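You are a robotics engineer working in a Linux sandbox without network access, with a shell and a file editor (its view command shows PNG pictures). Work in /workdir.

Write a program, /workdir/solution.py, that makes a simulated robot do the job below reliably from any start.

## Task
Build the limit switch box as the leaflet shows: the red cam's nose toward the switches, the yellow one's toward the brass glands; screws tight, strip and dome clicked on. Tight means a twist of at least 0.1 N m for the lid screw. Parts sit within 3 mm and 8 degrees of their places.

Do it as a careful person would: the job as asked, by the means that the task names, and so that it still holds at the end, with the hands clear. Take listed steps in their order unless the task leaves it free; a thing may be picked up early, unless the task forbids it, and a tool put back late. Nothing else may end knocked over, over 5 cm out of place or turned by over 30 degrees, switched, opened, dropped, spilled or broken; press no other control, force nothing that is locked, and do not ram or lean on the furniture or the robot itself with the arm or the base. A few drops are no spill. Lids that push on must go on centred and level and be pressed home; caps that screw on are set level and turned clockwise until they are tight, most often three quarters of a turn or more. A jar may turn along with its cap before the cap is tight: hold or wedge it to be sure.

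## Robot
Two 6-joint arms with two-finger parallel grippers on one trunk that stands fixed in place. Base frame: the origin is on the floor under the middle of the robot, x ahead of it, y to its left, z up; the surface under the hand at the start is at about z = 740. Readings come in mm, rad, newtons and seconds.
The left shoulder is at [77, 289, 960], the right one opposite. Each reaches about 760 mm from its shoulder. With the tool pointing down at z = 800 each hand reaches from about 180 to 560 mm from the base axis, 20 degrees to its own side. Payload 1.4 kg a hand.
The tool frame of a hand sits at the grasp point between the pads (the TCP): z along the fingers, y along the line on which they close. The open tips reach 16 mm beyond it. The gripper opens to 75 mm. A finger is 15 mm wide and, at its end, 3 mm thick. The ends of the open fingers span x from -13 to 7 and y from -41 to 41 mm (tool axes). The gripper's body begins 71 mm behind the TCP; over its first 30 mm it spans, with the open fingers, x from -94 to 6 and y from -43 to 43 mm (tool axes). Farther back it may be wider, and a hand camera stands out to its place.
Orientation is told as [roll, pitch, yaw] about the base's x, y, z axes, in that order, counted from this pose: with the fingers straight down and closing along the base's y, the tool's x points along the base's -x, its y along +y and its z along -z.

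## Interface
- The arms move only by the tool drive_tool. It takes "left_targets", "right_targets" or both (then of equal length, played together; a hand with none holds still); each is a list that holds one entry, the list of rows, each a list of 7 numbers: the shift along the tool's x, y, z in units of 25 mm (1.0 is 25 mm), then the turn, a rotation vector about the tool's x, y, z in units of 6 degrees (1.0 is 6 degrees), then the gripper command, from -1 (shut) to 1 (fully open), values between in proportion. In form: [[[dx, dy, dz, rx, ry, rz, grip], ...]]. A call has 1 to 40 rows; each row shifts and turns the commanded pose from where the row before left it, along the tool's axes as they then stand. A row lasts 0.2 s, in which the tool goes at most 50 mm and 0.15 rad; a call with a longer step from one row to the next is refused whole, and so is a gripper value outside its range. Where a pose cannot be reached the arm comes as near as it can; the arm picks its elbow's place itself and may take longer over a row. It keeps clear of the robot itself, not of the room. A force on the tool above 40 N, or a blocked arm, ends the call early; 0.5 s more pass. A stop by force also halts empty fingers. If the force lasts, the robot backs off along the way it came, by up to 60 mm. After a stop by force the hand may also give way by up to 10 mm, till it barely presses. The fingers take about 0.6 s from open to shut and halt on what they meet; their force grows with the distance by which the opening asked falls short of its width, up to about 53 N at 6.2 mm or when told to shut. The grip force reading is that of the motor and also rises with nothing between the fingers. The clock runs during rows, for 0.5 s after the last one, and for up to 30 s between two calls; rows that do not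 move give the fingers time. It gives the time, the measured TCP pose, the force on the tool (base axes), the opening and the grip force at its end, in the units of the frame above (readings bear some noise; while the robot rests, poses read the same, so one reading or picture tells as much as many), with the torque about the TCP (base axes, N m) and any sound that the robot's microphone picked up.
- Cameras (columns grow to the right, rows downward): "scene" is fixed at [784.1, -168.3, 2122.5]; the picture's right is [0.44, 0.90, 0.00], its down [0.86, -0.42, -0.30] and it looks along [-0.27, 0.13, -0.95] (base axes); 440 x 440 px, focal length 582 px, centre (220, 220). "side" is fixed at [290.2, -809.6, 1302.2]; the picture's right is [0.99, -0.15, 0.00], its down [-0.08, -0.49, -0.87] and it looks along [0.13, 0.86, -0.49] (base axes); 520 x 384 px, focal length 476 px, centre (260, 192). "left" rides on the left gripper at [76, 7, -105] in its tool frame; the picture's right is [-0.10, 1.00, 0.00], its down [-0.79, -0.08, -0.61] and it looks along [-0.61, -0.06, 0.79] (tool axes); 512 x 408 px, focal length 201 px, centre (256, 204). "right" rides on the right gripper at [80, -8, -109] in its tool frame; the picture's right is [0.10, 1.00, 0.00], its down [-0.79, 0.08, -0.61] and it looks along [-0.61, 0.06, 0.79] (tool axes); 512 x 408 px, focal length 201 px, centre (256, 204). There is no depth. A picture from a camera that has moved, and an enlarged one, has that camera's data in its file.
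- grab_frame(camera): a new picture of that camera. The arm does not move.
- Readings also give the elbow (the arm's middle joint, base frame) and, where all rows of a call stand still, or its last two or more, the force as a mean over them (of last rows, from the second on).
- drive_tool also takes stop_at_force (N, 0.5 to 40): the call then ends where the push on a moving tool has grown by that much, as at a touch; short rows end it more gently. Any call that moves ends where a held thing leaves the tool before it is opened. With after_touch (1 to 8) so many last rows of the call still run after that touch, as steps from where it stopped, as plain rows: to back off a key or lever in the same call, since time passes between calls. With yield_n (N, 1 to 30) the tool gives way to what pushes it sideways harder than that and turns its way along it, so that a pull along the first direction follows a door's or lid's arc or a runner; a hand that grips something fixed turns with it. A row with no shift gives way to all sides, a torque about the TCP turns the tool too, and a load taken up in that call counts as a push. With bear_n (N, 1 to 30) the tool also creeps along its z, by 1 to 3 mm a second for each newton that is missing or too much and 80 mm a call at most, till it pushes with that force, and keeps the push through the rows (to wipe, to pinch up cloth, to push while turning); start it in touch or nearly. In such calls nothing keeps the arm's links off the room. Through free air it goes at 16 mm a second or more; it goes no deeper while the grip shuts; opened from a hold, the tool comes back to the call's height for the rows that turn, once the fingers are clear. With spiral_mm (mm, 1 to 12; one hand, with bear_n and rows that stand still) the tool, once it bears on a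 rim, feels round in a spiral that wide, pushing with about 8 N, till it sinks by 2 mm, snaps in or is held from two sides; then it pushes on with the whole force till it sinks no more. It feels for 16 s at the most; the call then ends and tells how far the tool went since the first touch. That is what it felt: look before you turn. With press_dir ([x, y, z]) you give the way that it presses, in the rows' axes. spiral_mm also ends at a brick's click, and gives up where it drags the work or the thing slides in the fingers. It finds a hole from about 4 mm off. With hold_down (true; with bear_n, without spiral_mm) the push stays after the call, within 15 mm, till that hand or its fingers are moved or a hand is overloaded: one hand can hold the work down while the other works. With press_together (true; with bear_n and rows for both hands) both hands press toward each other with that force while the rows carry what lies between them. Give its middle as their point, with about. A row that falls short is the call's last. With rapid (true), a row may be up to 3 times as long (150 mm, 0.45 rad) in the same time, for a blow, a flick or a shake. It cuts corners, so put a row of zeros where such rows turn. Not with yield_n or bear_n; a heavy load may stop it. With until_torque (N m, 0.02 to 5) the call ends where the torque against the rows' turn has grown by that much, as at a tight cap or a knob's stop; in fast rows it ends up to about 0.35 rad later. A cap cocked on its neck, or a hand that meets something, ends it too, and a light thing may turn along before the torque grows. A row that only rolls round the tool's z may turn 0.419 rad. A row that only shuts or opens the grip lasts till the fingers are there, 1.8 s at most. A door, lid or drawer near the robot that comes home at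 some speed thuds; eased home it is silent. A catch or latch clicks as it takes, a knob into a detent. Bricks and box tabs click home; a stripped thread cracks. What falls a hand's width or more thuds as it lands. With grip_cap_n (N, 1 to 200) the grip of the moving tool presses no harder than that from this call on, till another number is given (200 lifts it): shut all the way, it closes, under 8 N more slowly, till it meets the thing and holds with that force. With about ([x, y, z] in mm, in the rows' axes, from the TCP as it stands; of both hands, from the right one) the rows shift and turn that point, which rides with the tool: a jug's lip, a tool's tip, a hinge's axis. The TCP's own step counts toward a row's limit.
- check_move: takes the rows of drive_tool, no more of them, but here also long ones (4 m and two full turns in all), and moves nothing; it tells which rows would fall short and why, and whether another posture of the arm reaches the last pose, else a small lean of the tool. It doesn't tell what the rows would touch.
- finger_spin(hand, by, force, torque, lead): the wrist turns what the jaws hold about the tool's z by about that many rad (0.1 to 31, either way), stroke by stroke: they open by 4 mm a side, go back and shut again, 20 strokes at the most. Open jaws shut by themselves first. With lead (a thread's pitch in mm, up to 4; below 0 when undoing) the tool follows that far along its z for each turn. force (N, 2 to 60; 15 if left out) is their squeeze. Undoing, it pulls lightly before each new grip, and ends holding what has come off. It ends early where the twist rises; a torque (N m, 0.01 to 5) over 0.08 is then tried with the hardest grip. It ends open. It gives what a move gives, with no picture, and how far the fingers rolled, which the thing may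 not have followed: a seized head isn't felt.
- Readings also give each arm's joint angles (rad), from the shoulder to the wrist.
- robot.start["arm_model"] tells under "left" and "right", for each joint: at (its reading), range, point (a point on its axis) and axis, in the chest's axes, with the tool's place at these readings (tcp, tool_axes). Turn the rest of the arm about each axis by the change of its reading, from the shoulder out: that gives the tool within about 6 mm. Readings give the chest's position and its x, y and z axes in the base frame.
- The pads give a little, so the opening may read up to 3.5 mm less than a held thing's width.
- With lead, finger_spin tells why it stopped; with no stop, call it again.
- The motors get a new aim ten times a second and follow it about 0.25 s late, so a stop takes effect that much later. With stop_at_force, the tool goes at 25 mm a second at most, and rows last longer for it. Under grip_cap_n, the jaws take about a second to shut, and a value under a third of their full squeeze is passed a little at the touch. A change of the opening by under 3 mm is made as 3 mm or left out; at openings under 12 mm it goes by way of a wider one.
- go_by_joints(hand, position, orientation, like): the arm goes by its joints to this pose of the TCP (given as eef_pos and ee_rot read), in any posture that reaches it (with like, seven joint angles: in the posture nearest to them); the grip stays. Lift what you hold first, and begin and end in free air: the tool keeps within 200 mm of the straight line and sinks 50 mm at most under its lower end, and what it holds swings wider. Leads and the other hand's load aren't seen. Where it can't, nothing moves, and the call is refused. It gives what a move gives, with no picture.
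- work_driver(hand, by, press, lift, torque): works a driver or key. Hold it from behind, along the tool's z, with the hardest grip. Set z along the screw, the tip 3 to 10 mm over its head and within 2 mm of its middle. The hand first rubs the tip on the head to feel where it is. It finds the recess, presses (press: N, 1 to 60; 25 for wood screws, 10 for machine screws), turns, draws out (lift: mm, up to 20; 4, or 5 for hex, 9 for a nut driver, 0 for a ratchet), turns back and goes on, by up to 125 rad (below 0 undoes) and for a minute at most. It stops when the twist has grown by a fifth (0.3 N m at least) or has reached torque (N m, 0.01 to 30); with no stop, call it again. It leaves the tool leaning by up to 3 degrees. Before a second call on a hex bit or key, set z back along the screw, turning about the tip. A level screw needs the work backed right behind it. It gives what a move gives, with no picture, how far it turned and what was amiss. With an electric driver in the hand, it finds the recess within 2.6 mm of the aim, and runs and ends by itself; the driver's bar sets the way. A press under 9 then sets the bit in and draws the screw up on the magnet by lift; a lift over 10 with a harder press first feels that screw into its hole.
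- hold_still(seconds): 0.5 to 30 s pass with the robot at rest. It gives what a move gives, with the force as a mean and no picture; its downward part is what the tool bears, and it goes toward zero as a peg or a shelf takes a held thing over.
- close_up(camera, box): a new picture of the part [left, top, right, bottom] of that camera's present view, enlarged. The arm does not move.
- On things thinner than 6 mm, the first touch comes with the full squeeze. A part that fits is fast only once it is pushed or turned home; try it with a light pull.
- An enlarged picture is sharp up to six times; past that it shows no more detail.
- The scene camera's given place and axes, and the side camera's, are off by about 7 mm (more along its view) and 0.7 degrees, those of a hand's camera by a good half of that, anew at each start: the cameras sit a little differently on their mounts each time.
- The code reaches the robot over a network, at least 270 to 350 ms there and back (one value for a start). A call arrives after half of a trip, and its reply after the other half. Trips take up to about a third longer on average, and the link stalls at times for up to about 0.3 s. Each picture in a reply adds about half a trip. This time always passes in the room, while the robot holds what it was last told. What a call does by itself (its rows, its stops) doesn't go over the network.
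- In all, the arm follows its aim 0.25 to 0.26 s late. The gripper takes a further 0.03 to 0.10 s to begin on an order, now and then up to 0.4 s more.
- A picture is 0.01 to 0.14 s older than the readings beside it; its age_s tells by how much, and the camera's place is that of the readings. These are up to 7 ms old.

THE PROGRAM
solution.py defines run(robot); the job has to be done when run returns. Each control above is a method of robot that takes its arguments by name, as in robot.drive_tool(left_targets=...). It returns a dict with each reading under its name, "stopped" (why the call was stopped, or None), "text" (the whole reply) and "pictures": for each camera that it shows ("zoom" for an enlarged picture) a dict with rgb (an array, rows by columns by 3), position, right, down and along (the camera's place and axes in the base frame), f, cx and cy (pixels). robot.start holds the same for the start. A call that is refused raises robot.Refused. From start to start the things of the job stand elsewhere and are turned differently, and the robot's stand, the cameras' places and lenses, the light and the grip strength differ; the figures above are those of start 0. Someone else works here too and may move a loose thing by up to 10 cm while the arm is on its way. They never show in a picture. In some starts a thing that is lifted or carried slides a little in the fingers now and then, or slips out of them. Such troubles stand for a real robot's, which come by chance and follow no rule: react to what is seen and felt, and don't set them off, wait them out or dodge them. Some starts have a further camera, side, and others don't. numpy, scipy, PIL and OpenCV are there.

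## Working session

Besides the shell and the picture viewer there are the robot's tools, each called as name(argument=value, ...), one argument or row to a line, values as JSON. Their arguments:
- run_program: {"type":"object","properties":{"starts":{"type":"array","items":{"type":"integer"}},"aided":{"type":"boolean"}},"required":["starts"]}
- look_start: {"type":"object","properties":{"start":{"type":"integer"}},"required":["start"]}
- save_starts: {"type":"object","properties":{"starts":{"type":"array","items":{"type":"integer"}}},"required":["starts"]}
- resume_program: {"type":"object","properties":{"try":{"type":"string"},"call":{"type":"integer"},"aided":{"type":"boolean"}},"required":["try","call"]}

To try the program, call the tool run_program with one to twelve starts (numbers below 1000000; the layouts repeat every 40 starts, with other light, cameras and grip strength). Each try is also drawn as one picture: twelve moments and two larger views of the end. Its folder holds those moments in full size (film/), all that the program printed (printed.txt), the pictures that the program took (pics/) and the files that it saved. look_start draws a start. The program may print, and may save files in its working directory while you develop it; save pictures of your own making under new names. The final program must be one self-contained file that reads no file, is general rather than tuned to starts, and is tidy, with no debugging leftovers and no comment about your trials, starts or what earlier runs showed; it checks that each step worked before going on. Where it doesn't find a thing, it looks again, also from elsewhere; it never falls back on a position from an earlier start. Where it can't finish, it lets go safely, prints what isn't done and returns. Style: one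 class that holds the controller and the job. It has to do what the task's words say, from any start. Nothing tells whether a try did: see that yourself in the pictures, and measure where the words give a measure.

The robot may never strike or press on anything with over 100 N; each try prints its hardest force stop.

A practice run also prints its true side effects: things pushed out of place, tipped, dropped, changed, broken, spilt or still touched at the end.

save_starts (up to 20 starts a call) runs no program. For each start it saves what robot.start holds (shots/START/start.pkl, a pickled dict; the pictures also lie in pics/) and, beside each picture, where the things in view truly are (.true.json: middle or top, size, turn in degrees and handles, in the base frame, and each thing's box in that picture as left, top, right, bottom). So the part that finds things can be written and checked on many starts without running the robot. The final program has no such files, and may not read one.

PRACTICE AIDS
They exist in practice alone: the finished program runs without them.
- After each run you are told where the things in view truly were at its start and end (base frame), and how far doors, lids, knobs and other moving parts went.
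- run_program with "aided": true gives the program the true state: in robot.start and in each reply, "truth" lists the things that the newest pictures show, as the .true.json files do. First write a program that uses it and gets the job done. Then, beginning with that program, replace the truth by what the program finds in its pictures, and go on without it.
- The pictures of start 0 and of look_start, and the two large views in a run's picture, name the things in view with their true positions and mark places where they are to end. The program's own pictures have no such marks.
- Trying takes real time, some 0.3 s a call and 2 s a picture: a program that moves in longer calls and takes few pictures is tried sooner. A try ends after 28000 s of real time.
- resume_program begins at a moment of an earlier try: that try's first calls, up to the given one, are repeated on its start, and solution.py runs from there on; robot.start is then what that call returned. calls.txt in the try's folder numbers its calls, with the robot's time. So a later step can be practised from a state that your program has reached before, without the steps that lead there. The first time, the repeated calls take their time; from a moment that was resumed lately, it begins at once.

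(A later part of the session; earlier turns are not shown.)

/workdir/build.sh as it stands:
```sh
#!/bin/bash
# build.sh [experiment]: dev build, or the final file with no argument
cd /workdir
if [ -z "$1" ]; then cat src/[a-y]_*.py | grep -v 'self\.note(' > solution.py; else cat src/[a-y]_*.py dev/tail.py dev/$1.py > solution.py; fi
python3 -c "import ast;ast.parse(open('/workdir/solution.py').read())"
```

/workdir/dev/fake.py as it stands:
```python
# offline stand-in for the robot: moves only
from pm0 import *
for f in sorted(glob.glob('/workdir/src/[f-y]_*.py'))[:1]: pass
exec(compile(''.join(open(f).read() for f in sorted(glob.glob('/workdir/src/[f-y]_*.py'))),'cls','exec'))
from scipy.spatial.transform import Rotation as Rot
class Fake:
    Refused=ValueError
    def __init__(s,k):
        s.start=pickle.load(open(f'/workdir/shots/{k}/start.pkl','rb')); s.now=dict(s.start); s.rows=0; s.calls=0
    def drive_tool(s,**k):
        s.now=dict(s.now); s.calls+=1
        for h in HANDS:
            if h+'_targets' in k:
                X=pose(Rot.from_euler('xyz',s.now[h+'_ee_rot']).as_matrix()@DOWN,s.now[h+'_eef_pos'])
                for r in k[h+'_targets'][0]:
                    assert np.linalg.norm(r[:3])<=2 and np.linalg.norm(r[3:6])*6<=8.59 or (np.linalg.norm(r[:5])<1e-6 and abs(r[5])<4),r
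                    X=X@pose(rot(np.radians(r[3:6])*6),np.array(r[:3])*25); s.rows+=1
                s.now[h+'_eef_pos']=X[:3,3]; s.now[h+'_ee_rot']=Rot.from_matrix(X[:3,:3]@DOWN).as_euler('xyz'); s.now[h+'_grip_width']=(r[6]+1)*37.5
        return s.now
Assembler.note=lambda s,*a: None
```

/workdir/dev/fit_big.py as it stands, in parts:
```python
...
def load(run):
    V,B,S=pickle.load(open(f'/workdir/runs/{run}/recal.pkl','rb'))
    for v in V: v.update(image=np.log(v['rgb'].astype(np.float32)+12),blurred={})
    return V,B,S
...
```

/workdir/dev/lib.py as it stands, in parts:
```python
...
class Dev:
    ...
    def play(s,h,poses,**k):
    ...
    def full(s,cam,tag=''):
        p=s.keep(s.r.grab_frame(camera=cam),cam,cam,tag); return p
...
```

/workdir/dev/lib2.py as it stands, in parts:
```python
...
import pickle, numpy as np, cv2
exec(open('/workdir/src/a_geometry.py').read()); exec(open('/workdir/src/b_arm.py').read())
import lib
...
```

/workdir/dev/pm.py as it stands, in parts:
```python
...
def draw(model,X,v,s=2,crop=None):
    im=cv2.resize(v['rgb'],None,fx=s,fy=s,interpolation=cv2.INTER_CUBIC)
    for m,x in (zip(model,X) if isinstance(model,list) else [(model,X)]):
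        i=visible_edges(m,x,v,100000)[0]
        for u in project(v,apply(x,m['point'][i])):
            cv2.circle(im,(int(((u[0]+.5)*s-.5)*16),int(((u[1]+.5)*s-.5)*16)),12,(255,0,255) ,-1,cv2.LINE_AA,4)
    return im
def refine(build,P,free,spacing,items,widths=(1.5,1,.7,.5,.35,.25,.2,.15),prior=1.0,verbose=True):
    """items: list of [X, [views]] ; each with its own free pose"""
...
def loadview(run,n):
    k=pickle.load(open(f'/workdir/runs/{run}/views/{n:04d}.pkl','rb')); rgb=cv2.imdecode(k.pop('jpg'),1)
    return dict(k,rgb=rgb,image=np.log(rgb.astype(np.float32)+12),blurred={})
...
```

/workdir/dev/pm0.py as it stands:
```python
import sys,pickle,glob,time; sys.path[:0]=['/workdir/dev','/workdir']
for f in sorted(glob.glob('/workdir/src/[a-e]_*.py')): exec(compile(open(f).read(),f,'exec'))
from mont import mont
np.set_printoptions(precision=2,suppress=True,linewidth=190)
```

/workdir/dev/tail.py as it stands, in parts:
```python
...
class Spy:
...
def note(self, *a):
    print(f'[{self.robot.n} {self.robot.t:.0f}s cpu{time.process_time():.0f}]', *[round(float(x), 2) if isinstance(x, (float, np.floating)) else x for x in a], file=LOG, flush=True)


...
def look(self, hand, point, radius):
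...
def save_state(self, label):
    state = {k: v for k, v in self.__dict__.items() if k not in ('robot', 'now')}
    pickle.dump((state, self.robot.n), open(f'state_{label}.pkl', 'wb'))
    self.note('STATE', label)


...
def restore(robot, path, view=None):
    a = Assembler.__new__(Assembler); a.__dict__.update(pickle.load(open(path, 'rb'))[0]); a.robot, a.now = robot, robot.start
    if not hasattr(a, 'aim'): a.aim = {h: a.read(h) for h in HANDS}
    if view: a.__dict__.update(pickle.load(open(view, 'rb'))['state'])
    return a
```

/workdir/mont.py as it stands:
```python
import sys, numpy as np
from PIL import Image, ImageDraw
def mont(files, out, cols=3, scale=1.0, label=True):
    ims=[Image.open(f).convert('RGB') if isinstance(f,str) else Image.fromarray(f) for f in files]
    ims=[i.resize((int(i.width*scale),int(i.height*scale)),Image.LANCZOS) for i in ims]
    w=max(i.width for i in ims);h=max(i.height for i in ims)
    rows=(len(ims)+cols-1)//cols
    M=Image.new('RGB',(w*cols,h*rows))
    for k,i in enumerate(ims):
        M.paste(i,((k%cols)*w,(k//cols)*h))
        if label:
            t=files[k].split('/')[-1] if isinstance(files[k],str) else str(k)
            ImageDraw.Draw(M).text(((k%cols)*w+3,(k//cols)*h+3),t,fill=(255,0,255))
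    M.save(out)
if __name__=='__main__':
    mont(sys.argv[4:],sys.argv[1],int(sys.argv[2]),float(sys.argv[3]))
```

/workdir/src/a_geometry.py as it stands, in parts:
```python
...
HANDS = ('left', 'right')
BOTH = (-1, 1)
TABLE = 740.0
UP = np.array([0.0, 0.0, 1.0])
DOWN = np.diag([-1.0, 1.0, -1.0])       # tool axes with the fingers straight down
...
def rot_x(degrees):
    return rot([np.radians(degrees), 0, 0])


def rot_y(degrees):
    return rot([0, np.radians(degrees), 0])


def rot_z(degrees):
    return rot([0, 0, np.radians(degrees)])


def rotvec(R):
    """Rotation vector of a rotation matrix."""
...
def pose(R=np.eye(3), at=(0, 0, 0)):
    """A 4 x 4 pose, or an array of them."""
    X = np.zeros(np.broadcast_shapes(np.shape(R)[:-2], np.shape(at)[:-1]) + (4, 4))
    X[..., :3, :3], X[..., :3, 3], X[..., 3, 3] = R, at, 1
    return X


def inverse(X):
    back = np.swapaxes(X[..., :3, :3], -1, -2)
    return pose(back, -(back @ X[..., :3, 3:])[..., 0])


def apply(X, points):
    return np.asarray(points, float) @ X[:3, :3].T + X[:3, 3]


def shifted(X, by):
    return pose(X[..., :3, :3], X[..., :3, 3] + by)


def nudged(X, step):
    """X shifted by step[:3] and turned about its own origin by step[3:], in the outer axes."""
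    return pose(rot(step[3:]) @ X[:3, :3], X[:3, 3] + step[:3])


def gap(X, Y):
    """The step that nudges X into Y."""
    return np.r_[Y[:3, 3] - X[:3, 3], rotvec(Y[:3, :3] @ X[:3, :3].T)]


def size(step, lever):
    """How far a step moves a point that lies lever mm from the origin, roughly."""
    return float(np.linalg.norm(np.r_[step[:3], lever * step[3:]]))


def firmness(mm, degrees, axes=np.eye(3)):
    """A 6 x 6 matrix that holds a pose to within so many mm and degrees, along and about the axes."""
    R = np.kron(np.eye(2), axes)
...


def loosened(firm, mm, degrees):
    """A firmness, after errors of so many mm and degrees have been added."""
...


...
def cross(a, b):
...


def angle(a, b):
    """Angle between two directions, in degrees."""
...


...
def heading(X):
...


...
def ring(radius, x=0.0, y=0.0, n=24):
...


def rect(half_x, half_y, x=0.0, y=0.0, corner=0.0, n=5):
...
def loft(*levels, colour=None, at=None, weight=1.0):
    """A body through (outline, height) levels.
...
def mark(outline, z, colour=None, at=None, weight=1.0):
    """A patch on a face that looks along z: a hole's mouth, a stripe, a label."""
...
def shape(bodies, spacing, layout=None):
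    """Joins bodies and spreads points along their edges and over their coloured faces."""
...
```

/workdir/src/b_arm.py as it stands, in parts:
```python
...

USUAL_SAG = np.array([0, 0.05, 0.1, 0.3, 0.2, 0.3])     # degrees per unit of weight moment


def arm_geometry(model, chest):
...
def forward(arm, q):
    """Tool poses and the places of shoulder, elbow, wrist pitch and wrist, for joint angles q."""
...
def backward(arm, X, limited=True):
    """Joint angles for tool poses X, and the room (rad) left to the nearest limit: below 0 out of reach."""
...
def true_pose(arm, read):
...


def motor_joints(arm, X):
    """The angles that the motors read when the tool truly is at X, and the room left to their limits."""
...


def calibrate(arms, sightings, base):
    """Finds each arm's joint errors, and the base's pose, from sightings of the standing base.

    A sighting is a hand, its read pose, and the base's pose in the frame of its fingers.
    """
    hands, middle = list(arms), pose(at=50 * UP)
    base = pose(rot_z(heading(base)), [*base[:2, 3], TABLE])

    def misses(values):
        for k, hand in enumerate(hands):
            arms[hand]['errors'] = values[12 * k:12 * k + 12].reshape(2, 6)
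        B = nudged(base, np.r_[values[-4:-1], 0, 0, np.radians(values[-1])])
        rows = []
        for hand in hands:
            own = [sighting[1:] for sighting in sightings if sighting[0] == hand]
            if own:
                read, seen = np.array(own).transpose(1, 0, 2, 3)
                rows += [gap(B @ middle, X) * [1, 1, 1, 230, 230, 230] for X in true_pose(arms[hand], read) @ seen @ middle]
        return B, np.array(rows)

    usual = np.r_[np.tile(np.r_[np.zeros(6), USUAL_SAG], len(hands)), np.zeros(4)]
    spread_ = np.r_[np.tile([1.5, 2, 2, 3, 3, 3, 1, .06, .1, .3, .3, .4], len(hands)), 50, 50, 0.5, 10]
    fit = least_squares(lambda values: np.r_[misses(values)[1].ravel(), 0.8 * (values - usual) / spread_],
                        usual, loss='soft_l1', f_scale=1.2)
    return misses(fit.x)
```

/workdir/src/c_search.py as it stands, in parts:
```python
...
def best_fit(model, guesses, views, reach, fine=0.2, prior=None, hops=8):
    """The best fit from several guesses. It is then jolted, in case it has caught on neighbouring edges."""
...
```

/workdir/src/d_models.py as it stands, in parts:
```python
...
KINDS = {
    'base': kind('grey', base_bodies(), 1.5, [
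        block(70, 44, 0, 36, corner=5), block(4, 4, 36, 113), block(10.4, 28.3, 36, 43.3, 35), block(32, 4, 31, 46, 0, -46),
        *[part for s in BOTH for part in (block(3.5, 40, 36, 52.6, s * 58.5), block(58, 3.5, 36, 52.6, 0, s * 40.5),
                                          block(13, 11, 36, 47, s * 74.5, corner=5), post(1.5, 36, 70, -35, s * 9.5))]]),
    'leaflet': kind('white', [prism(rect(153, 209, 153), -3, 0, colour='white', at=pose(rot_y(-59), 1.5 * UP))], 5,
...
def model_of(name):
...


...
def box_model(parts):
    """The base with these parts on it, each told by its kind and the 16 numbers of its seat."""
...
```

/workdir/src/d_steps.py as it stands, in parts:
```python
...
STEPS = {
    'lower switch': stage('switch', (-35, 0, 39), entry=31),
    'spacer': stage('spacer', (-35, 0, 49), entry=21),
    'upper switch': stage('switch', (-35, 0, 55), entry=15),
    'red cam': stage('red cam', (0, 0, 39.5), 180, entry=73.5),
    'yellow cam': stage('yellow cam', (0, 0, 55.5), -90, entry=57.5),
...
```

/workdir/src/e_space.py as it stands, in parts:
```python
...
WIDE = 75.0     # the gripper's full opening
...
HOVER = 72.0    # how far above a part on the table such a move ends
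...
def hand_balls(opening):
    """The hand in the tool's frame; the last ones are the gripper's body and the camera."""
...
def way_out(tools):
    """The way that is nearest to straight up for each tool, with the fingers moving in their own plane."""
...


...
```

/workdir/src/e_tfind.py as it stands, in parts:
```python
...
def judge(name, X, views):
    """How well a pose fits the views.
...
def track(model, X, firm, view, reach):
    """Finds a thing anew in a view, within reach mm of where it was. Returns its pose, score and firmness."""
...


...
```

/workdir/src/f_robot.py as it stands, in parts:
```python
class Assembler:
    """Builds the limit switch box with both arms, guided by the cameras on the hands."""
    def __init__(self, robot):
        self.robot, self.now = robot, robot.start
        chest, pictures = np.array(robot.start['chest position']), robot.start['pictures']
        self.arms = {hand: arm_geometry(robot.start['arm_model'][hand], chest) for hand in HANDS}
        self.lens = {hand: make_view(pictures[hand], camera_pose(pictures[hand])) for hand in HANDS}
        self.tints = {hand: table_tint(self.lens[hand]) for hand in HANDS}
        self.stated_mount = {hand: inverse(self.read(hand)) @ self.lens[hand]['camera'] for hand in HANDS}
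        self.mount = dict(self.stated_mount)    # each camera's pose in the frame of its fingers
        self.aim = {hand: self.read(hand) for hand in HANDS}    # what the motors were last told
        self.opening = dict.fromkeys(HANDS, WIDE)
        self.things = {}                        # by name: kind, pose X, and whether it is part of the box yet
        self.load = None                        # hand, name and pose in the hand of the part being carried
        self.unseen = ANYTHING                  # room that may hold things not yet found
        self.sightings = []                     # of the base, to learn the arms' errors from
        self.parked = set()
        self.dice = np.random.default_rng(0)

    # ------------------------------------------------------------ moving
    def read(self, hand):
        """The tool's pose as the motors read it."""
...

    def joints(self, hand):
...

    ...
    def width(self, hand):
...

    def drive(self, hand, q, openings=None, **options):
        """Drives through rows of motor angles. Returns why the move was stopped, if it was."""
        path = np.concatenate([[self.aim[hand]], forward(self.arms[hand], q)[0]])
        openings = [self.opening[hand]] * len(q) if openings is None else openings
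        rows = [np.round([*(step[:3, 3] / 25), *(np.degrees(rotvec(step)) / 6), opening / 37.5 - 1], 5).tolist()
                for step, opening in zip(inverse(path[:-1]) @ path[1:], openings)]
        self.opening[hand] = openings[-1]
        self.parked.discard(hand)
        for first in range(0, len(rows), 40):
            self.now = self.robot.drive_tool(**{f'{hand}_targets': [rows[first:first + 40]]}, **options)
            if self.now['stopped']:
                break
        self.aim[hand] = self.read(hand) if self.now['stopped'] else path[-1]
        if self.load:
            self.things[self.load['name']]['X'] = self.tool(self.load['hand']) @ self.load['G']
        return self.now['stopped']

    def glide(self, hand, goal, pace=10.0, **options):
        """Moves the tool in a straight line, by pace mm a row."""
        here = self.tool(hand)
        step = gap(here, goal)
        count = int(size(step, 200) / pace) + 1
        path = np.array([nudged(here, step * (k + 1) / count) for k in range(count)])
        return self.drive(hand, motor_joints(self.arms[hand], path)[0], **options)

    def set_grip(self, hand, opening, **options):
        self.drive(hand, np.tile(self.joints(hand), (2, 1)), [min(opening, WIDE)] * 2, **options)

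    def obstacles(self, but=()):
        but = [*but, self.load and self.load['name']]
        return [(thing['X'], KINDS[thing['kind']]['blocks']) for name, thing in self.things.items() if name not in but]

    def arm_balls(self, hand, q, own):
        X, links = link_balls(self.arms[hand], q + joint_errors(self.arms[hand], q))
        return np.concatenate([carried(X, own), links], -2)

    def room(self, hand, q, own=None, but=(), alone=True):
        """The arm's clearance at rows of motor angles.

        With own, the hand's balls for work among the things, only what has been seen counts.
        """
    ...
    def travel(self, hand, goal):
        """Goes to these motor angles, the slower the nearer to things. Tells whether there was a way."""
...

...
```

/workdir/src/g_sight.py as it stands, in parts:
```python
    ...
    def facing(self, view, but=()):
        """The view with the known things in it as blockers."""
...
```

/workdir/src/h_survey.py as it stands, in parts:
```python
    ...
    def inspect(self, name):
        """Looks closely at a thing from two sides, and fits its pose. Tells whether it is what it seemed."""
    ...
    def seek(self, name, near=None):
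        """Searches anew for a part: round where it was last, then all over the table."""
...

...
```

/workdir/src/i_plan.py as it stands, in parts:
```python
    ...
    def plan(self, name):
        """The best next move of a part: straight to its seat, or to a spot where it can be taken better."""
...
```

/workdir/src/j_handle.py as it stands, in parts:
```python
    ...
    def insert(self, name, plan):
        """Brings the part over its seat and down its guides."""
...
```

```bash
cd /workdir/dev; export OMP_NUM_THREADS=1; cat > t_turn.py <<'E'
import sys,json; sys.path.insert(0,'/workdir/dev')
from pm import *
from fake import Assembler, Fake
def truth(s):
    out={}
    for f in glob.glob(f'/workdir/shots/{s}/pics/*.true.json'):
        for t in json.load(open(f))['things']: out[t['name']]=t
    return out
def P(t): return pose(rot_z(t['yaw']),[*t['centre'][:2],TABLE])
if __name__=='__main__':
  for s in range(40):
    a=Assembler(Fake(s)); T=truth(s); B=P(T['switch box base'])
    a.things={'base':dict(kind='base',X=B),'lid':dict(kind='lid',X=B@STEPS['lid']['seat']),'driver':dict(kind='driver',X=P(T['electric cross screwdriver']))}
    if 'leaflet' in T: a.things['leaflet']=dict(kind='leaflet',X=P(T['leaflet']))
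    out=f"{s:2d} {B[:2,3].round()} {heading(B):5.0f}"
    for sx in BOTH:
        best=[]
        for hand in HANDS:
            for tilt in range(-50,51,10):
                H=np.arange(0,360,5); R=np.array([rot_z(h)@rot_y(tilt)@DOWN for h in H])
                tools=B@pose(R,np.array([sx*78,0,54.6])-R@[0,0,14.2 if abs(tilt)<15 else 15])
                q,sp=motor_joints(a.arms[hand],tools); ok=(sp>0.08)
                if not ok.any(): continue
                ok[ok]=a.room(hand,q[ok],hand_balls(16.0)[10:],[])>0.5
                run=0;m=0;e=0
                for i,o in enumerate(np.r_[ok,ok]):
                    run=run+1 if o else 0
                    if run>m: m,e=run,i
                best.append((5*(m-1),-abs(tilt),hand[0],tilt,H[(e-m//2)%72]))
        b=max(best); v=max([x for x in best if x[3]==0] or [(0,)]); out+=f'   | {b[0]:3d} {b[2]} t{b[3]:3d} h{b[4]:3d} vert {v[0]:3d}'
    print(out)
E
python3 t_turn.py
```

```text
 0 [465.  75.]   -60   |  50 l t-40 h  0 vert  10   |  -5 l t  0 h  0 vert  -5
 1 [440.  34.]   177   |  -5 l t  0 h  0 vert  -5   |  55 r t 20 h325 vert  20
 2 [431.  76.]   -80   |  70 l t 30 h150 vert  30   |  20 l t 10 h315 vert  10
 3 [312. -62.]    15   |  20 l t-10 h180 vert  -5   |   0 l t 30 h 60 vert  -5
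 4 [398. -56.]   -97   |  55 l t 10 h150 vert  50   |  70 r t 30 h 30 vert  30
 5 [ 514. -165.]   -50   |  70 r t 10 h160 vert  45   |  25 r t 20 h310 vert   5
 6 [ 409. -113.]    91   |  85 r t 20 h200 vert  45   |  80 r t 10 h 15 vert  70
 7 [474.  44.]   -20   |  50 l t-40 h  0 vert  35   |  -5 l t 20 h  0 vert   0
 8 [451. -66.]   175   |  -5 r t  0 h  0 vert  -5   |  55 r t 30 h320 vert  15
 9 [575. 198.]  -177   |  -5 l t-30 h  0 vert   0   |  50 l t-40 h180 vert  -5
10 [ 538. -155.]   -86   |  20 r t 20 h220 vert   0   |  55 r t  0 h  5 vert  55
11 [357. 132.]     4   |  50 r t 10 h155 vert  30   | 110 l t 10 h  0 vert  70
12 [458. -98.]  -147   |   0 l t 30 h230 vert  -5   |  50 r t-40 h180 vert  -5
13 [429. -95.]  -142   |  20 r t-10 h180 vert  -5   |  50 r t-40 h180 vert  -5
14 [398.  60.]   113   |  10 l t 20 h120 vert   0   |  50 l t-40 h180 vert  10
15 [369. 227.]   174   | 110 l t 10 h180 vert  70   |  30 l t 20 h 50 vert  -5
16 [511. 149.]  -161   |  -5 l t 10 h  0 vert   0   |  55 l t 30 h 35 vert  15
17 [361. -59.]   -90   |  70 r t  0 h180 vert  70   |  35 r t  0 h 15 vert  35
18 [460. -41.]   125   |  60 r t  0 h175 vert  60   |  70 r t  0 h  0 vert  70
19 [323.  18.]   -36   |  50 r t  0 h170 vert  50   | 100 r t 10 h  5 vert  70
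20 [ 515. -116.]  -110   |   0 l t-40 h 25 vert   0   |  60 r t 20 h 30 vert  25
21 [425.  97.]   117   |  30 r t-40 h350 vert  20   |  50 l t 20 h320 vert  15
22 [476.  29.]   -87   |  -5 l t  0 h  0 vert  -5   |  40 r t 10 h 20 vert  35
23 [337. -14.]   105   |  80 r t 20 h205 vert  40   |  70 r t  0 h  0 vert  70
24 [455.   4.]    86   |  10 l t 30 h120 vert  -5   |  15 l t 10 h310 vert   5
25 [312. -33.]  -152   |  90 l t 10 h185 vert  70   |  20 l t 10 h 45 vert  10
26 [ 346. -137.]    -5   |  30 l t  0 h200 vert  30   | 110 r t 10 h  0 vert  70Traceback (most recent call last):
  File "/workdir/dev/t_turn.py", line 13, in <module>
    a.things={'base':dict(kind='base',X=B),'lid':dict(kind='lid',X=B@STEPS['lid']['seat']),'driver':dict(kind='driver',X=P(T['electric cross screwdriver']))}
                                                                                                                           ~^^^^^^^^^^^^^^^^^^^^^^^^^^^^^^
KeyError: 'electric cross screwdriver'
```

```bash
cd /workdir
python3 - <<'E'
p='src/b_arm.py'; s=open(p).read()
s=s.replace("""USUAL_SAG = np.array([0, 0.05, 0.1, 0.3, 0.2, 0.3])     # degrees per unit of weight moment
""","""USUAL_SAG = np.array([0, 0.05, 0.1, 0.3, 0.2, 0.3])     # degrees per unit of weight moment
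STIFFNESS = np.array([78, 78, 80, 13, 9.5, 9]) * 1e3    # N mm per rad by which a joint is off its aim
""")
s=s.replace("""def calibrate(arms""",'''def wind_up(arm, q, force, torque=(0, 0, 0)):
    """How far beyond q the motors must aim for the tool to exert this force (N) and torque (N mm)."""
    X, moved = forward(arm, q)[0], forward(arm, q + 1e-5 * np.eye(6))[0]
    return np.array([gap(X, Y) / 1e-5 for Y in moved]) @ np.r_[force, torque] / STIFFNESS


def circling(radii):
    """Level offsets that go round once in four rows. They keep the joints from sticking."""
    turn = np.arange(len(radii)) * np.pi / 2
    return np.c_[np.cos(turn), np.sin(turn), 0 * turn] * np.array(radii)[:, None]


def calibrate(arms''')
open(p,'w').write(s)

p='src/f_robot.py'; s=open(p).read()
a=s.index("    def drive(self"); b=s.index("    def obstacles(self")
s=s[:a]+'''    def drive(self, hand, q, openings=None, **options):
        """Drives through rows of motor angles. Returns why the move was stopped, if it was."""
        path = np.concatenate([[self.aim[hand]], forward(self.arms[hand], q)[0]])
        openings = [self.opening[hand]] * len(q) if openings is None else openings
        rows = [np.round([*(step[:3, 3] / 25), *(np.degrees(rotvec(step)) / 6), opening / 37.5 - 1], 5).tolist()
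                for step, opening in zip(inverse(path[:-1]) @ path[1:], openings)]
        self.opening[hand] = openings[-1]
        self.parked.discard(hand)
        self.heard = ''
        for first in range(0, len(rows), 40):
            self.now = self.robot.drive_tool(**{f'{hand}_targets': [rows[first:first + 40]]}, **options)
            self.heard += self.now['text']
            if self.now['stopped']:
                break
        self.aim[hand] = self.read(hand) if self.now['stopped'] else path[-1]
        if self.load and self.load['hand'] == hand:
            name = self.load['name']
            self.things[name]['X'] = self.tool(hand) @ self.load['G']
            if self.width(hand) < 0.4 * self.load['width']:
                self.load = None
                raise RuntimeError(f'the {name} slipped out of the fingers')
        return self.now['stopped']

    def glide(self, hand, goal, pace=10.0, sway=0.0, calm=0):
        """Moves the aim in a straight line, by pace mm a row and circling by sway mm.

        In calm rows more the circling dies away, which leaves each joint in the middle of its play.
        """
        here = true_pose(self.arms[hand], self.aim[hand])
        step = gap(here, goal)
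        count = int(size(step, 200) / pace) + 1
        path = np.array([nudged(here, step * min((k + 1) / count, 1)) for k in range(count + calm + 1)])
        path = shifted(path, circling(np.r_[np.full(count, sway), 2 * 0.85 ** np.arange(calm), 0]))
        stopped = self.drive(hand, motor_joints(self.arms[hand], path)[0])
        if stopped:
            raise RuntimeError(f'the {hand} hand was stopped: {stopped}')

    def reach(self, hand, goal, within=1.5, pace=10.0):
        """Glides through free air, and comes to rest at the goal."""
        for _ in range(3):
            self.glide(hand, goal, pace, calm=9)
            miss = size(gap(self.tool(hand), goal), 40)
            self.aim[hand] = self.read(hand)
            if miss < within:
                return
        if miss > within + 3:
            raise RuntimeError(f'the {hand} hand did not get where it should')

    def set_grip(self, hand, opening, **options):
        q = backward(self.arms[hand], self.aim[hand])[0]
        self.drive(hand, np.tile(q, (2, 1)), [min(opening, WIDE)] * 2, **options)

'''+s[b:]
s=s.replace("""        self.parked = set()
""","""        self.parked = set()
        self.heard = ''                         # the replies to the last move
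""")
open(p,'w').write(s)
E
cat > src/j_handle.py <<'E'

    # ------------------------------------------------------------ picking up and letting go

    def watch(self, hand, name, reach):
        """Takes a new look at a part that lies on the table."""
        thing = self.things[name]
        model = model_of(thing['kind'])
        view = self.facing(self.look(hand, apply(thing['X'], model['middle']), model['radius'] + reach + 4), [name])
        X, _, firm = track(model, thing['X'], loosened(thing['firm'], 0.2 * reach, 0.1 * reach), view, reach)
        quality = judge(thing['kind'], X, [view])[0]
        self.note('watch', name, quality, np.degrees(np.linalg.norm(gap(thing['X'], X)[3:])), gap(thing['X'], X)[:3])
        if quality < KINDS[thing['kind']]['least'] - 0.12:
            raise RuntimeError(f'the {name} is not where it was')
        thing.update(X=X, firm=firm)

    def pick(self, name, plan):
        hand, thing = plan['hand'], self.things[name]
        thing['X'] = thing['X'] @ plan['twin']

        def above(rise):
            tool = thing['X'] @ plan['tool']
            return shifted(tool, rise * way_out(tool))

        if not self.travel(hand, motor_joints(self.arms[hand], above(HOVER))[0]):
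            raise RuntimeError(f'no way to the {name}')
        self.set_grip(hand, plan['width'] + 11)
        self.watch(hand, name, 12)
        for rise in (30, 9):
            self.reach(hand, above(rise), 3)
            self.watch(hand, name, 4)
        self.glide(hand, above(0), 3, calm=7)
        self.set_grip(hand, 0, grip_cap_n=KINDS[thing['kind']]['squeeze'])
        self.note('grip', name, self.width(hand), plan['width'], self.now[f'{hand}_grip_force'], gap(self.tool(hand), above(0))[:3])
        if not -4.5 < self.width(hand) - plan['width'] < 2:
            raise RuntimeError(f'the fingers missed the {name}')
        self.load = dict(hand=hand, name=name, G=inverse(plan['tool']), width=self.width(hand))
        self.glide(hand, shifted(self.tool(hand), 14 * UP), 4)
        self.glide(hand, shifted(self.tool(hand), (HOVER - 10) * UP), 15)
        self.watch_load()

    def watch_load(self):
        """Sees how the part sits in the fingers. Returns the view."""
        hand, name = self.load['hand'], self.load['name']
        kind_ = self.things[name]['kind']
        model = model_of(kind_)
        view = self.look(hand, apply(self.things[name]['X'], model['middle']), model['radius'] + 12)
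        before = view['tool'] @ self.load['G']
        X = track(model, before, firmness([3, 0.7, 3], [2, 8, 2], view['tool'][:3, :3]), self.facing(view, [name]), 5)[0]
        quality = judge(kind_, X, [self.facing(view, [name])])[0]
        self.note('load', name, quality, gap(self.load['G'], inverse(view['tool']) @ X) * [1, 1, 1, 57, 57, 57])
        if quality > KINDS[kind_]['least'] - 0.15:
            self.load['G'], self.things[name]['X'] = inverse(view['tool']) @ X, X
        return view

    def let_go(self, rise):
        """Opens the fingers a little, and draws them up from the part."""
        hand, self.load = self.load['hand'], None
        self.set_grip(hand, self.width(hand) + 8)
        tool = self.tool(hand)
        self.glide(hand, shifted(tool, 14 * way_out(tool)), 4)
        self.glide(hand, shifted(tool, rise * way_out(tool)), 15)

    def put_down(self, name, put):
        """Sets the part in the hand down at this pose."""
        hand = self.load['hand']
        if not self.travel(hand, motor_joints(self.arms[hand], shifted(put @ inverse(self.load['G']), HOVER * UP))[0]):
            raise RuntimeError(f'no way to put the {name} down')
        self.watch_load()
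        tool = put @ inverse(self.load['G'])
        self.reach(hand, shifted(tool, 8 * UP))
        for height in range(5, -12, -3):
            self.glide(hand, shifted(tool, height * UP), 1, 1.2)
            self.note('lower', height, self.tool(hand)[2, 3] - tool[2, 3], self.now[f'{hand}_ft_force'])
            if self.tool(hand)[2, 3] - tool[2, 3] - height > 3:
                break
        self.glide(hand, shifted(self.tool(hand), -UP))
        self.let_go(HOVER)

    # ------------------------------------------------------------ fitting a part

    def fitted(self):
        return ['base', *(name for name, thing in self.things.items() if 'seat' in thing)]

    def move_box(self, X):
        self.things['base']['X'] = X
        for name in self.fitted()[1:]:
            self.things[name]['X'] = X @ self.things[name]['seat']

    def watch_box(self, hand, reach, *more):
        """Takes a new look at the box as far as it is built."""
        before, names = self.things['base']['X'], self.fitted()
        model = box_model(tuple((self.things[name]['kind'], *self.things[name]['seat'].ravel()) for name in names[1:]))
        views = [self.facing(view, names) for view in (self.look(hand, apply(before, 55 * UP), 92 + reach), *more)]
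        prior = before, firmness(0.4 * reach, 0.15 * reach)
        X, score, H = best_fit(model, [before], views, reach, 0.25, prior, 3 if reach > 4 else 0)
        self.note('box', score, gap(before, X) * [1, 1, 1, 57, 57, 57], np.sqrt(np.diag(np.linalg.inv(H + prior[1])))[:3])
        if score > 0.3:
            self.move_box(X)
        return score > 0.3

    def offset(self, name, seat, reach=3):
        """Looks how far the part in the hand is from its seat: a shift and a turn, in the box's axes."""
        self.watch_box(self.load['hand'], reach, self.watch_load())
        off = gap(seat, inverse(self.things['base']['X']) @ self.things[name]['X'])
        self.note('OFFSET', off * [1, 1, 1, 57, 57, 57], self.now[f"{self.load['hand']}_ft_force"])
        return off

    def over(self, seat, height):
        """The tool's pose at which the part in the hand is this high above its seat."""
        return self.things['base']['X'] @ shifted(seat, height * UP) @ inverse(self.load['G'])

    def engage(self, name, seat, entry):
        """Lines the part up over the mouth of its guides and works it in. Returns its height over the seat."""
        hand = self.load['hand']
        for sway in (1.5, 2.0, 2.6, 2.0, 3.2):
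            for _ in range(3):
                self.reach(hand, self.over(seat, entry + 4), 2)
                off = self.offset(name, seat)
                if np.hypot(*off[:2]) < 0.8 and np.linalg.norm(off[3:]) < np.radians(1.2):
                    break
            self.glide(hand, self.over(seat, max(entry - 5.5, -2)), 0.6, sway)
            height = self.offset(name, seat)[2]
            if height < entry - 1.8:
                return height
        raise RuntimeError(f'the {name} did not find its guides')

    def insert(self, name, seat):
        """Brings the part in the hand over its seat and down its guides."""
        hand, step, jams = self.load['hand'], STEPS[name], 0
        if not self.travel(hand, motor_joints(self.arms[hand], self.over(seat, step['clear'] + 30))[0]):
            raise RuntimeError(f'no way to the seat of the {name}')
        self.offset(name, seat, 8)
        self.reach(hand, self.over(seat, step['clear'] + 10), 3)
        self.offset(name, seat)
        height = self.engage(name, seat, step['entry'])
        while height > (4 if step['click'] else 1):
            goal = max(height - 16, -3)
            self.glide(hand, self.over(seat, goal), 1.6, 1.2 + 0.5 * jams)
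            before, height = height, self.offset(name, seat)[2]
            if height > max(before - 3, 1) and not step['click']:
                jams += 1
                self.glide(hand, self.over(seat, height + 3), 3)
                if jams > 3:
                    raise RuntimeError(f'the {name} did not go down')
            elif height > before - 3:
                break
        if step['click']:
            self.press_home(name, seat)

    def press(self, hand, force, point):
        """Pushes straight down on the point with this force, and eases off again."""
        q = self.joints(hand)
        wind = wind_up(self.arms[hand], q, -force * UP, cross(point - self.tool(hand)[:3, 3], -force * UP))
        self.drive(hand, q + np.r_[np.linspace(0.1, 1, 10), 1, 1, 1][:, None] * wind)
        heard = self.heard
        self.note('press', force, self.now[f'{hand}_ft_force'], gap(forward(self.arms[hand], q)[0], self.read(hand)) * [1, 1, 1, 57, 57, 57])
        self.drive(hand, self.joints(hand) + np.linspace(0.7, 0.03, 4)[:, None] * wind)
        return heard

    def press_home(self, name, seat):
        hand = self.load['hand']
        for force in (8, 14, 20, 26, 32):
            clicked = 'click' in self.press(hand, force, self.things[name]['X'][:3, 3])
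            if self.offset(name, seat)[2] < 1.5 and clicked:
                return
        raise RuntimeError(f'the {name} did not click home')
E
cat > dev/exp3.py <<'E'


def run(robot):
    robot = Spy(robot); a = restore(robot, '/workdir/runs/012_start17/state_survey.pkl')
    try:
        for name in list(STEPS)[:8]:
            a.tag = name
            for k in range(3):
                p = a.plan(name); a.note('PLAN', name, p['hand'], p['cost'], 'put' in p, p['width'], angle(p['tool'][:3, 2], -UP))
                a.pick(name, p)
                if 'seat' in p: break
                a.put_down(name, p['put'])
                if not a.inspect(name): a.seek(name, p['put'][:3, 3])
            a.insert(name, p['seat']); a.let_go(STEPS[name]['clear'] + 30)
            a.things[name]['seat'] = p['seat']; a.move_box(a.things['base']['X']); save_state(a, name.replace(' ', '_'))
    except Exception:
        a.note(traceback.format_exc()); print('FAILED')
E
./build.sh exp3
```

```text
(no output)
```

resume_program(
  try="012_start17",
  call=165,
)

```text
start 17: the program ran to its end; ended at 570 s after 99 calls; force stops 0; side effects: sb spacer is still touched; picture: runs/016_start17/film.png
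truly, at the start (base frame, mm): switch box base middle [361.0, -59.0, 796.0], turned -90.0 degrees; micro switch middle [361.0, 192.0, 756.0], turned -90.0 degrees; micro switch middle [382.0, 122.0, 753.0], turned -77.0 degrees; switch spacer middle [268.0, 19.0, 743.0], turned -84.0 degrees; red cam middle [240.0, 257.0, 748.0], turned 65.0 degrees; yellow cam middle [490.0, 276.0, 750.0], turned 104.0 degrees; switch box lid middle [466.0, -313.0, 777.0], turned -22.0 degrees; beacon drum middle [524.0, -143.0, 752.0], turned -148.0 degrees; terminal strip middle [412.0, -192.0, 748.0], turned -120.0 degrees; lid screw middle [438.0, -12.0, 744.0], turned 139.0 degrees; lid screw middle [479.0, -201.0, 744.0], turned 94.0 degrees; clear dome middle [246.0, -365.0, 755.0], turned 134.0 degrees; electric cross screwdriver middle [535.0, 163.0, 899.0], turned -91.0 degrees; way bar (green end pushed in: it drives in; red: o middle [531.0, 163.0, 848.0], slid to 5.0 (shut -5.0, open 5.0); electric cross screwdriver shaft middle [536.0, 163.0, 795.0], turned to 0.0 degrees (shut 0.0, open 360.0); leaflet middle [727.0, -102.0, 873.0], turned -102.0 degrees
truly, at the end (base frame, mm): switch box base middle [361.0, -59.0, 796.0], turned -90.0 degrees; micro switch middle [364.0, -28.0, 785.0], turned -90.0 degrees; micro switch middle [382.0, 122.0, 753.0], turned -77.0 degrees; switch spacer middle [363.0, -19.0, 814.0], turned -89.0 degrees; red cam middle [240.0, 257.0, 748.0], turned 65.0 degrees; yellow cam middle [490.0, 276.0, 750.0], turned 104.0 degrees; switch box lid middle [466.0, -313.0, 777.0], turned -22.0 degrees; beacon drum middle [524.0, -143.0, 752.0], turned -148.0 degrees; terminal strip middle [412.0, -192.0, 748.0], turned -120.0 degrees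; lid screw middle [438.0, -12.0, 744.0], turned 139.0 degrees; clear dome middle [246.0, -365.0, 755.0], turned 134.0 degrees; way bar (green end pushed in: it drives in; red: o middle [531.0, 163.0, 848.0], slid to 5.0 (shut -5.0, open 5.0); electric cross screwdriver shaft middle [536.0, 163.0, 795.0], turned to 0.0 degrees (shut 0.0, open 360.0); electric cross screwdriver middle [535.0, 163.0, 899.0], turned -91.0 degrees; leaflet middle [727.0, -102.0, 873.0], turned -102.0 degrees
truly, parts that move: way bar (green end pushed in: it drives in; red: o slides from -5 (shut) to 5 (open) mm: 5 at the start, 5 to 5 on the way, 5 at the end; electric cross screwdriver shaft turns from 0 (shut) to 360 (open) degrees: 0 at the start, 0 to 0 on the way, 0 at the end
FAILED
```

```bash
cd /workdir; cat > dev/lg.sh <<'E'
#!/bin/bash
# lg.sh run [pattern to drop]
grep -v "${2:- load \| box }" /workdir/runs/$1/log.txt | sed 's/ cpu[0-9]*//; s/  */ /g' | cut -c1-${W:-150}
E
chmod +x dev/lg.sh; dev/lg.sh 016_start17 ' load lower\| box 0.7'
```

```text
[0 0s] PLAN lower switch left 2.95 False 28 30.0
[4 402s] watch lower switch 1.23 0.89 [-2.2 -2.55 -6.32]
[6 406s] watch lower switch 1.22 0.5 [ 0.63 -0.33 -0.28]
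[8 410s] watch lower switch 1.15 0.43 [ 0.21 0.71 -0.23]
 [10] drive_tool {'grip_cap_n': 30} None 
[10 416s] grip lower switch 27.3 28 30.4 [-0.83 0.6 -0.22]
[16 424s] OFFSET [-2.02 -1.52 63.51 0.12 0.27 -0.34] [0.3, 0.2, 0.0]
[19 429s] OFFSET [ 1.59 -0.14 42.13 -0.05 -0.29 -0.04] [0.4, 0.1, 0.0]
[22 433s] OFFSET [ 0.43 -0.79 35.09 -0.33 0.02 -0.05] [0.0, -0.7, 0.7]
[25 438s] OFFSET [ 0.69 0.06 34.76 0.08 -0.18 0. ] [-0.4, 0.3, 0.3]
[28 443s] OFFSET [-0.52 -0.47 26.84 0.29 -0.27 0.04] [-0.8, 0.4, 0.2]
[31 447s] box 0.68 [ 0.73 0.34 -0.04 -0.11 -0.04 0.06] [0.08 0.2 0.09]
[31 447s] OFFSET [-0.49 -0.25 12.29 0.34 0.15 0.19] [1.0, -1.0, 0.4]
[34 452s] box 0.68 [-0. 0.08 -0.29 0.02 0.02 0.04] [0.08 0.2 0.08]
[34 452s] OFFSET [ 0.38 0.26 0.79 0.28 -0.03 0.21] [0.9, 0.3, 2.0]
[37 458s] STATE lower_switch
[37 458s] PLAN spacer right 1.73 False 28 180.0
[41 474s] watch spacer 1.12 0.7 [0.89 3.21 2.33]
[44 482s] watch spacer 1.13 0.2 [0.11 0.36 0.04]
[46 485s] watch spacer 1.05 0.08 [-0.34 0.45 -0.43]
 [48] drive_tool {'grip_cap_n': 30} None 
[48 491s] grip spacer 27.3 28 31.0 [0.46 0.16 0.63]
[51 495s] load spacer 0.89 [ 1.06 -0.73 -3.28 0.56 8.19 0.38]
[53 498s] load spacer 1.08 [ 0.53 -0.12 -0.85 0.6 -0.05 0.41]
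[54 498s] box 0.67 [ 0.75 3.82 1.42 1.37 -0.09 -0.08] [0.09 0.11 0.13]
[54 498s] OFFSET [ 2.99 -0.53 46.79 0.51 -1.64 -0.45] [1.2, 0.3, -0.2]
[56 502s] load spacer 1.1 [ 0.11 0.05 -0.12 0.34 0.51 0.45]
[57 502s] OFFSET [ 0.07 0.16 32.33 0.48 -0.5 -0.43] [0.1, -0.3, 0.0]
[59 506s] load spacer 1.04 [-0.3 -0.01 0.45 -0.22 -0.07 -0.18]
[60 506s] box 0.69 [ 0.58 -0.79 -0.03 0.11 0.04 -0.16] [0.08 0.1 0.11]
[60 506s] OFFSET [-1.25 -1.32 24.82 -0.31 0.15 0.34] [-1.4, -0.8, 0.3]
[62 511s] load spacer 1.07 [-0. -0.01 -0. 0.07 -0.11 0.06]
[63 511s] OFFSET [ 0.32 -0.11 24.55 -0.15 0.42 -0.23] [-0.8, -0.4, 0.2]
[65 516s] load spacer 1.04 [ 0.02 0.02 -0.04 0.06 0.03 0.01]
[66 516s] box 0.69 [-0.65 0.71 -0.45 -0.03 -0.02 0.16] [0.08 0.1 0.11]
[66 516s] OFFSET [ 0.4 0.09 24.45 0.33 0.29 -0.5 ] [0.2, 0.0, 4.4]
[68 521s] load spacer 1.05 [-0.02 0.01 0.03 0.08 0. 0.07]
[69 521s] OFFSET [ 0.37 -0.18 24.52 0.09 -0.03 -0.15] [0.7, -0.8, -0.7]
[71 526s] load spacer 1.08 [-0. -0.01 0.02 -0.16 0.33 -0.07]
[72 526s] OFFSET [ 0.31 -0.03 24.42 0.33 -0.08 -0.24] [-0.3, -1.0, 4.3]
[74 530s] load spacer 1.06 [-0.01 0.02 0. 0.13 -0.38 0. ]
[75 530s] box 0.69 [ 0.33 -0.42 0.04 0.06 0.03 -0.14] [0.08 0.1 0.11]
[75 530s] OFFSET [ 0.16 -0.21 24.48 0.17 0.01 0.06] [0.5, 0.0, 1.1]
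[77 536s] load spacer 1.06 [ 0.09 -0.01 -0.12 0.05 0.28 0.13]
[78 536s] box 0.68 [-0.16 -0.05 -0.12 -0.01 0.03 0.01] [0.08 0.1 0.11]
[78 536s] OFFSET [-0.3 0.26 24.46 0.73 0.18 -0.15] [-0.7, -1.5, 4.3]
[80 540s] load spacer 1.06 [-0.04 0. 0.06 -0.07 0.02 -0.13]
[81 540s] OFFSET [-0.56 0.64 24.59 0.46 -0.03 0.05] [-0.8, 0.3, -0.5]
[83 545s] load spacer 1.08 [-0.1 -0. 0.17 -0.24 0.21 -0.09]
[84 545s] OFFSET [ 0.28 -0.51 24.4 -0.23 -0.14 0.27] [0.4, -0.4, -0.3]
[86 550s] load spacer 1.07 [ 0.09 -0.01 -0.17 0.06 -0.39 -0.04]
[87 550s] box 0.68 [ 0.02 0.08 -0.13 -0.02 0.02 0. ] [0.08 0.1 0.11]
[87 550s] OFFSET [ 0.27 -0.4 24.54 0.06 0.54 0.03] [-1.1, -0.9, 2.8]
[89 555s] load spacer 1.03 [-0.06 0. 0.08 -0.19 0.1 -0.12]
[90 555s] box 0.69 [-0.21 0.38 0.52 -0.01 -0.07 0.1 ] [0.08 0.1 0.11]
[90 555s] OFFSET [-1. -0.15 24.92 -0.46 0.16 0.06] [-1.4, 0.0, 1.0]
[92 559s] load spacer 1.05 [ 0.01 0.01 0.01 0.12 0.13 -0. ]
[93 559s] OFFSET [-0.42 -0.83 24.61 -0.24 0.05 -0.14] [-0.9, -0.9, -1.2]
[95 563s] load spacer 1.05 [ 0.03 -0.01 -0.06 0.09 -0.01 0.15]
[96 563s] box 0.69 [ 0.37 -0.23 0.24 -0.02 -0.03 -0.03] [0.08 0.1 0.11]
[96 563s] OFFSET [-0.47 -0.65 24.62 0.12 0.3 -0.2 ] [-0.1, 0.7, -1.1]
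[98 569s] load spacer 1.06 [ 0.01 -0.02 -0.06 -0.04 -0.02 0.14]
[99 569s] OFFSET [-2.04 0.55 24.65 0.62 0.63 0.13] [-3.8, -2.3, 1.9]
[99 569s] Traceback (most recent call last):
 File "solution.py", line 1916, in run
 a.insert(name, p['seat']); a.let_go(STEPS[name]['clear'] + 30)
 ~~~~~~~~^^^^^^^^^^^^^^^^^
 File "solution.py", line 1794, in insert
 height = self.engage(name, seat, step['entry'])
 File "solution.py", line 1784, in engage
 raise RuntimeError(f'the {name} did not find its guides')
RuntimeError: the spacer did not find its guides
```

```bash
cd /workdir/dev; export OMP_NUM_THREADS=1 OPENBLAS_NUM_THREADS=1; cat > t_v.py <<'E'
from pm import *
import sys
run=sys.argv[1]; ims=[]
for n in sys.argv[2:]:
    v=loadview(run,abs(int(n))); s=1.5
    if int(n)>0:
        names=[k for k,t in v['things'].items() if np.linalg.norm(t['X'][:3,3]-v['point'])<v['radius']+30 and 'plate' not in k]
        ims.append(draw([model_of(v['things'][k]['kind']) for k in names],[v['things'][k]['X'] for k in names],v,s))
    else: ims.append(cv2.resize(v['rgb'],None,fx=s,fy=s,interpolation=cv2.INTER_CUBIC))
mont(ims,'/tmp/v.png',2,1)
E
python3 t_v.py 016_start17 46 51 -51 62
```

```text
(no output)
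```

View /tmp/v.png

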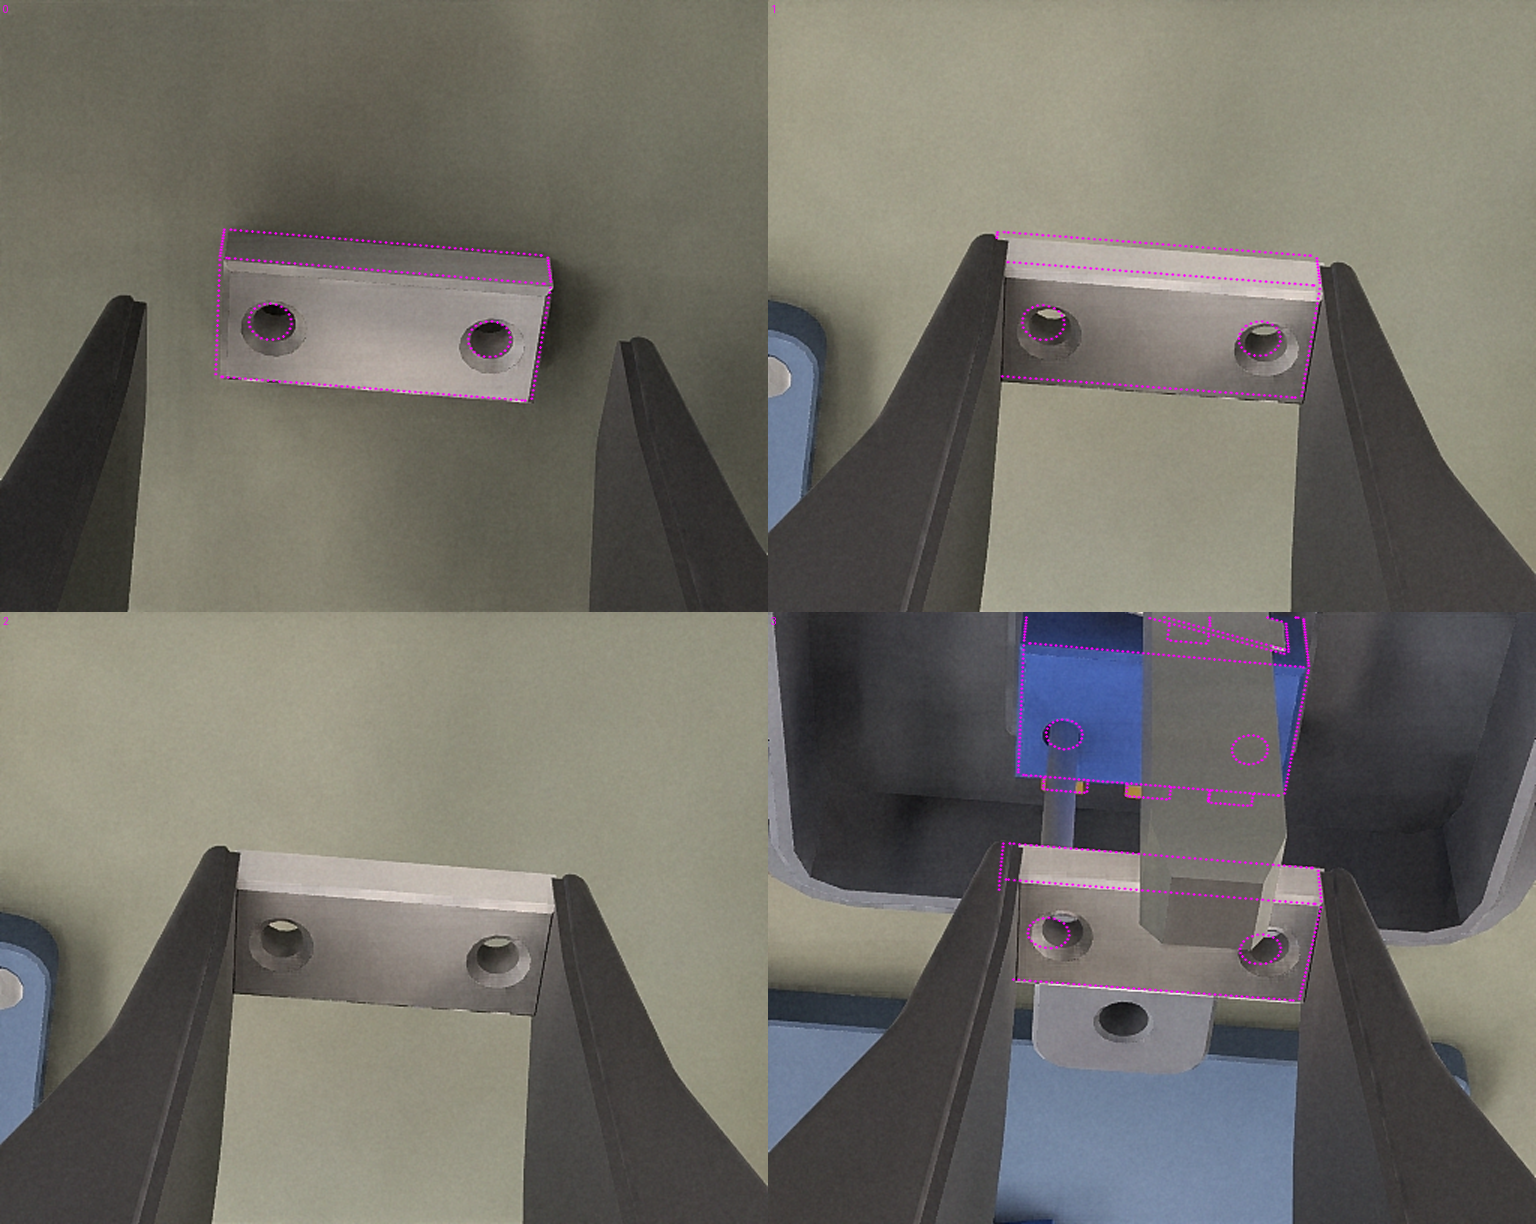

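```bash
cd /workdir/dev; export OMP_NUM_THREADS=1 OPENBLAS_NUM_THREADS=1; cat > fit_sp.py <<'E'
from pm import *
def build(P):
    c,e=P['c'],P['e']
    return [loft((rect(6-e,14-e),0),(rect(6,14),c),(rect(6,14),6-c),(rect(6-e,14-e),6),colour='white'),
       *[mark(ring(r,0,s*P['p'],16),z,at=pose(rot_x(t),[0,0,3])) for r,z in((P['r1'],3),(P['r0'],3-P['d'])) for s in BOTH for t in(0,180)]]
items=[]
for n in (41,44,46):
    v=loadview('016_start17',n); v2=loadview('016_start17',46); items.append([v2['things']['spacer']['X'],[v]])
v=loadview('016_start17',51); G=v['load']['G']
for n in (51,56,59):
    v=loadview('016_start17',n); X=v['tool']@G; items.append([X,[v],(X,firmness(1,2))])
P=refine(build,dict(c=.6,e=.6,r1=2.8,r0=1.85,d=.9,p=9.5),['c','e','r1','r0','d','p'],.25,items,widths=(.6,.4,.3,.2,.15,.1,.08))
M=shape(build(P),.4)
for it in items[3:]: print(gap(G,inverse(it[1][0]['tool'])@it[0])*[1,1,1,57,57,57])
mont([draw(M,it[0],it[1][0],3)[300:1000,300:1300] for it in items[2:]],'/tmp/v.png',2,.8)
E
python3 fit_sp.py
```

```text
{'c': 1.57, 'e': 0.31, 'r1': 2.87, 'r0': 1.85, 'd': 0.9, 'p': 9.51}
[-0.84  0.04  0.09  0.2   2.6   0.22]
[-0.75  0.01 -0.04 -0.49  2.7  -0.19]
[-0.93  0.02  0.28 -1.39  3.65 -0.82]
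```

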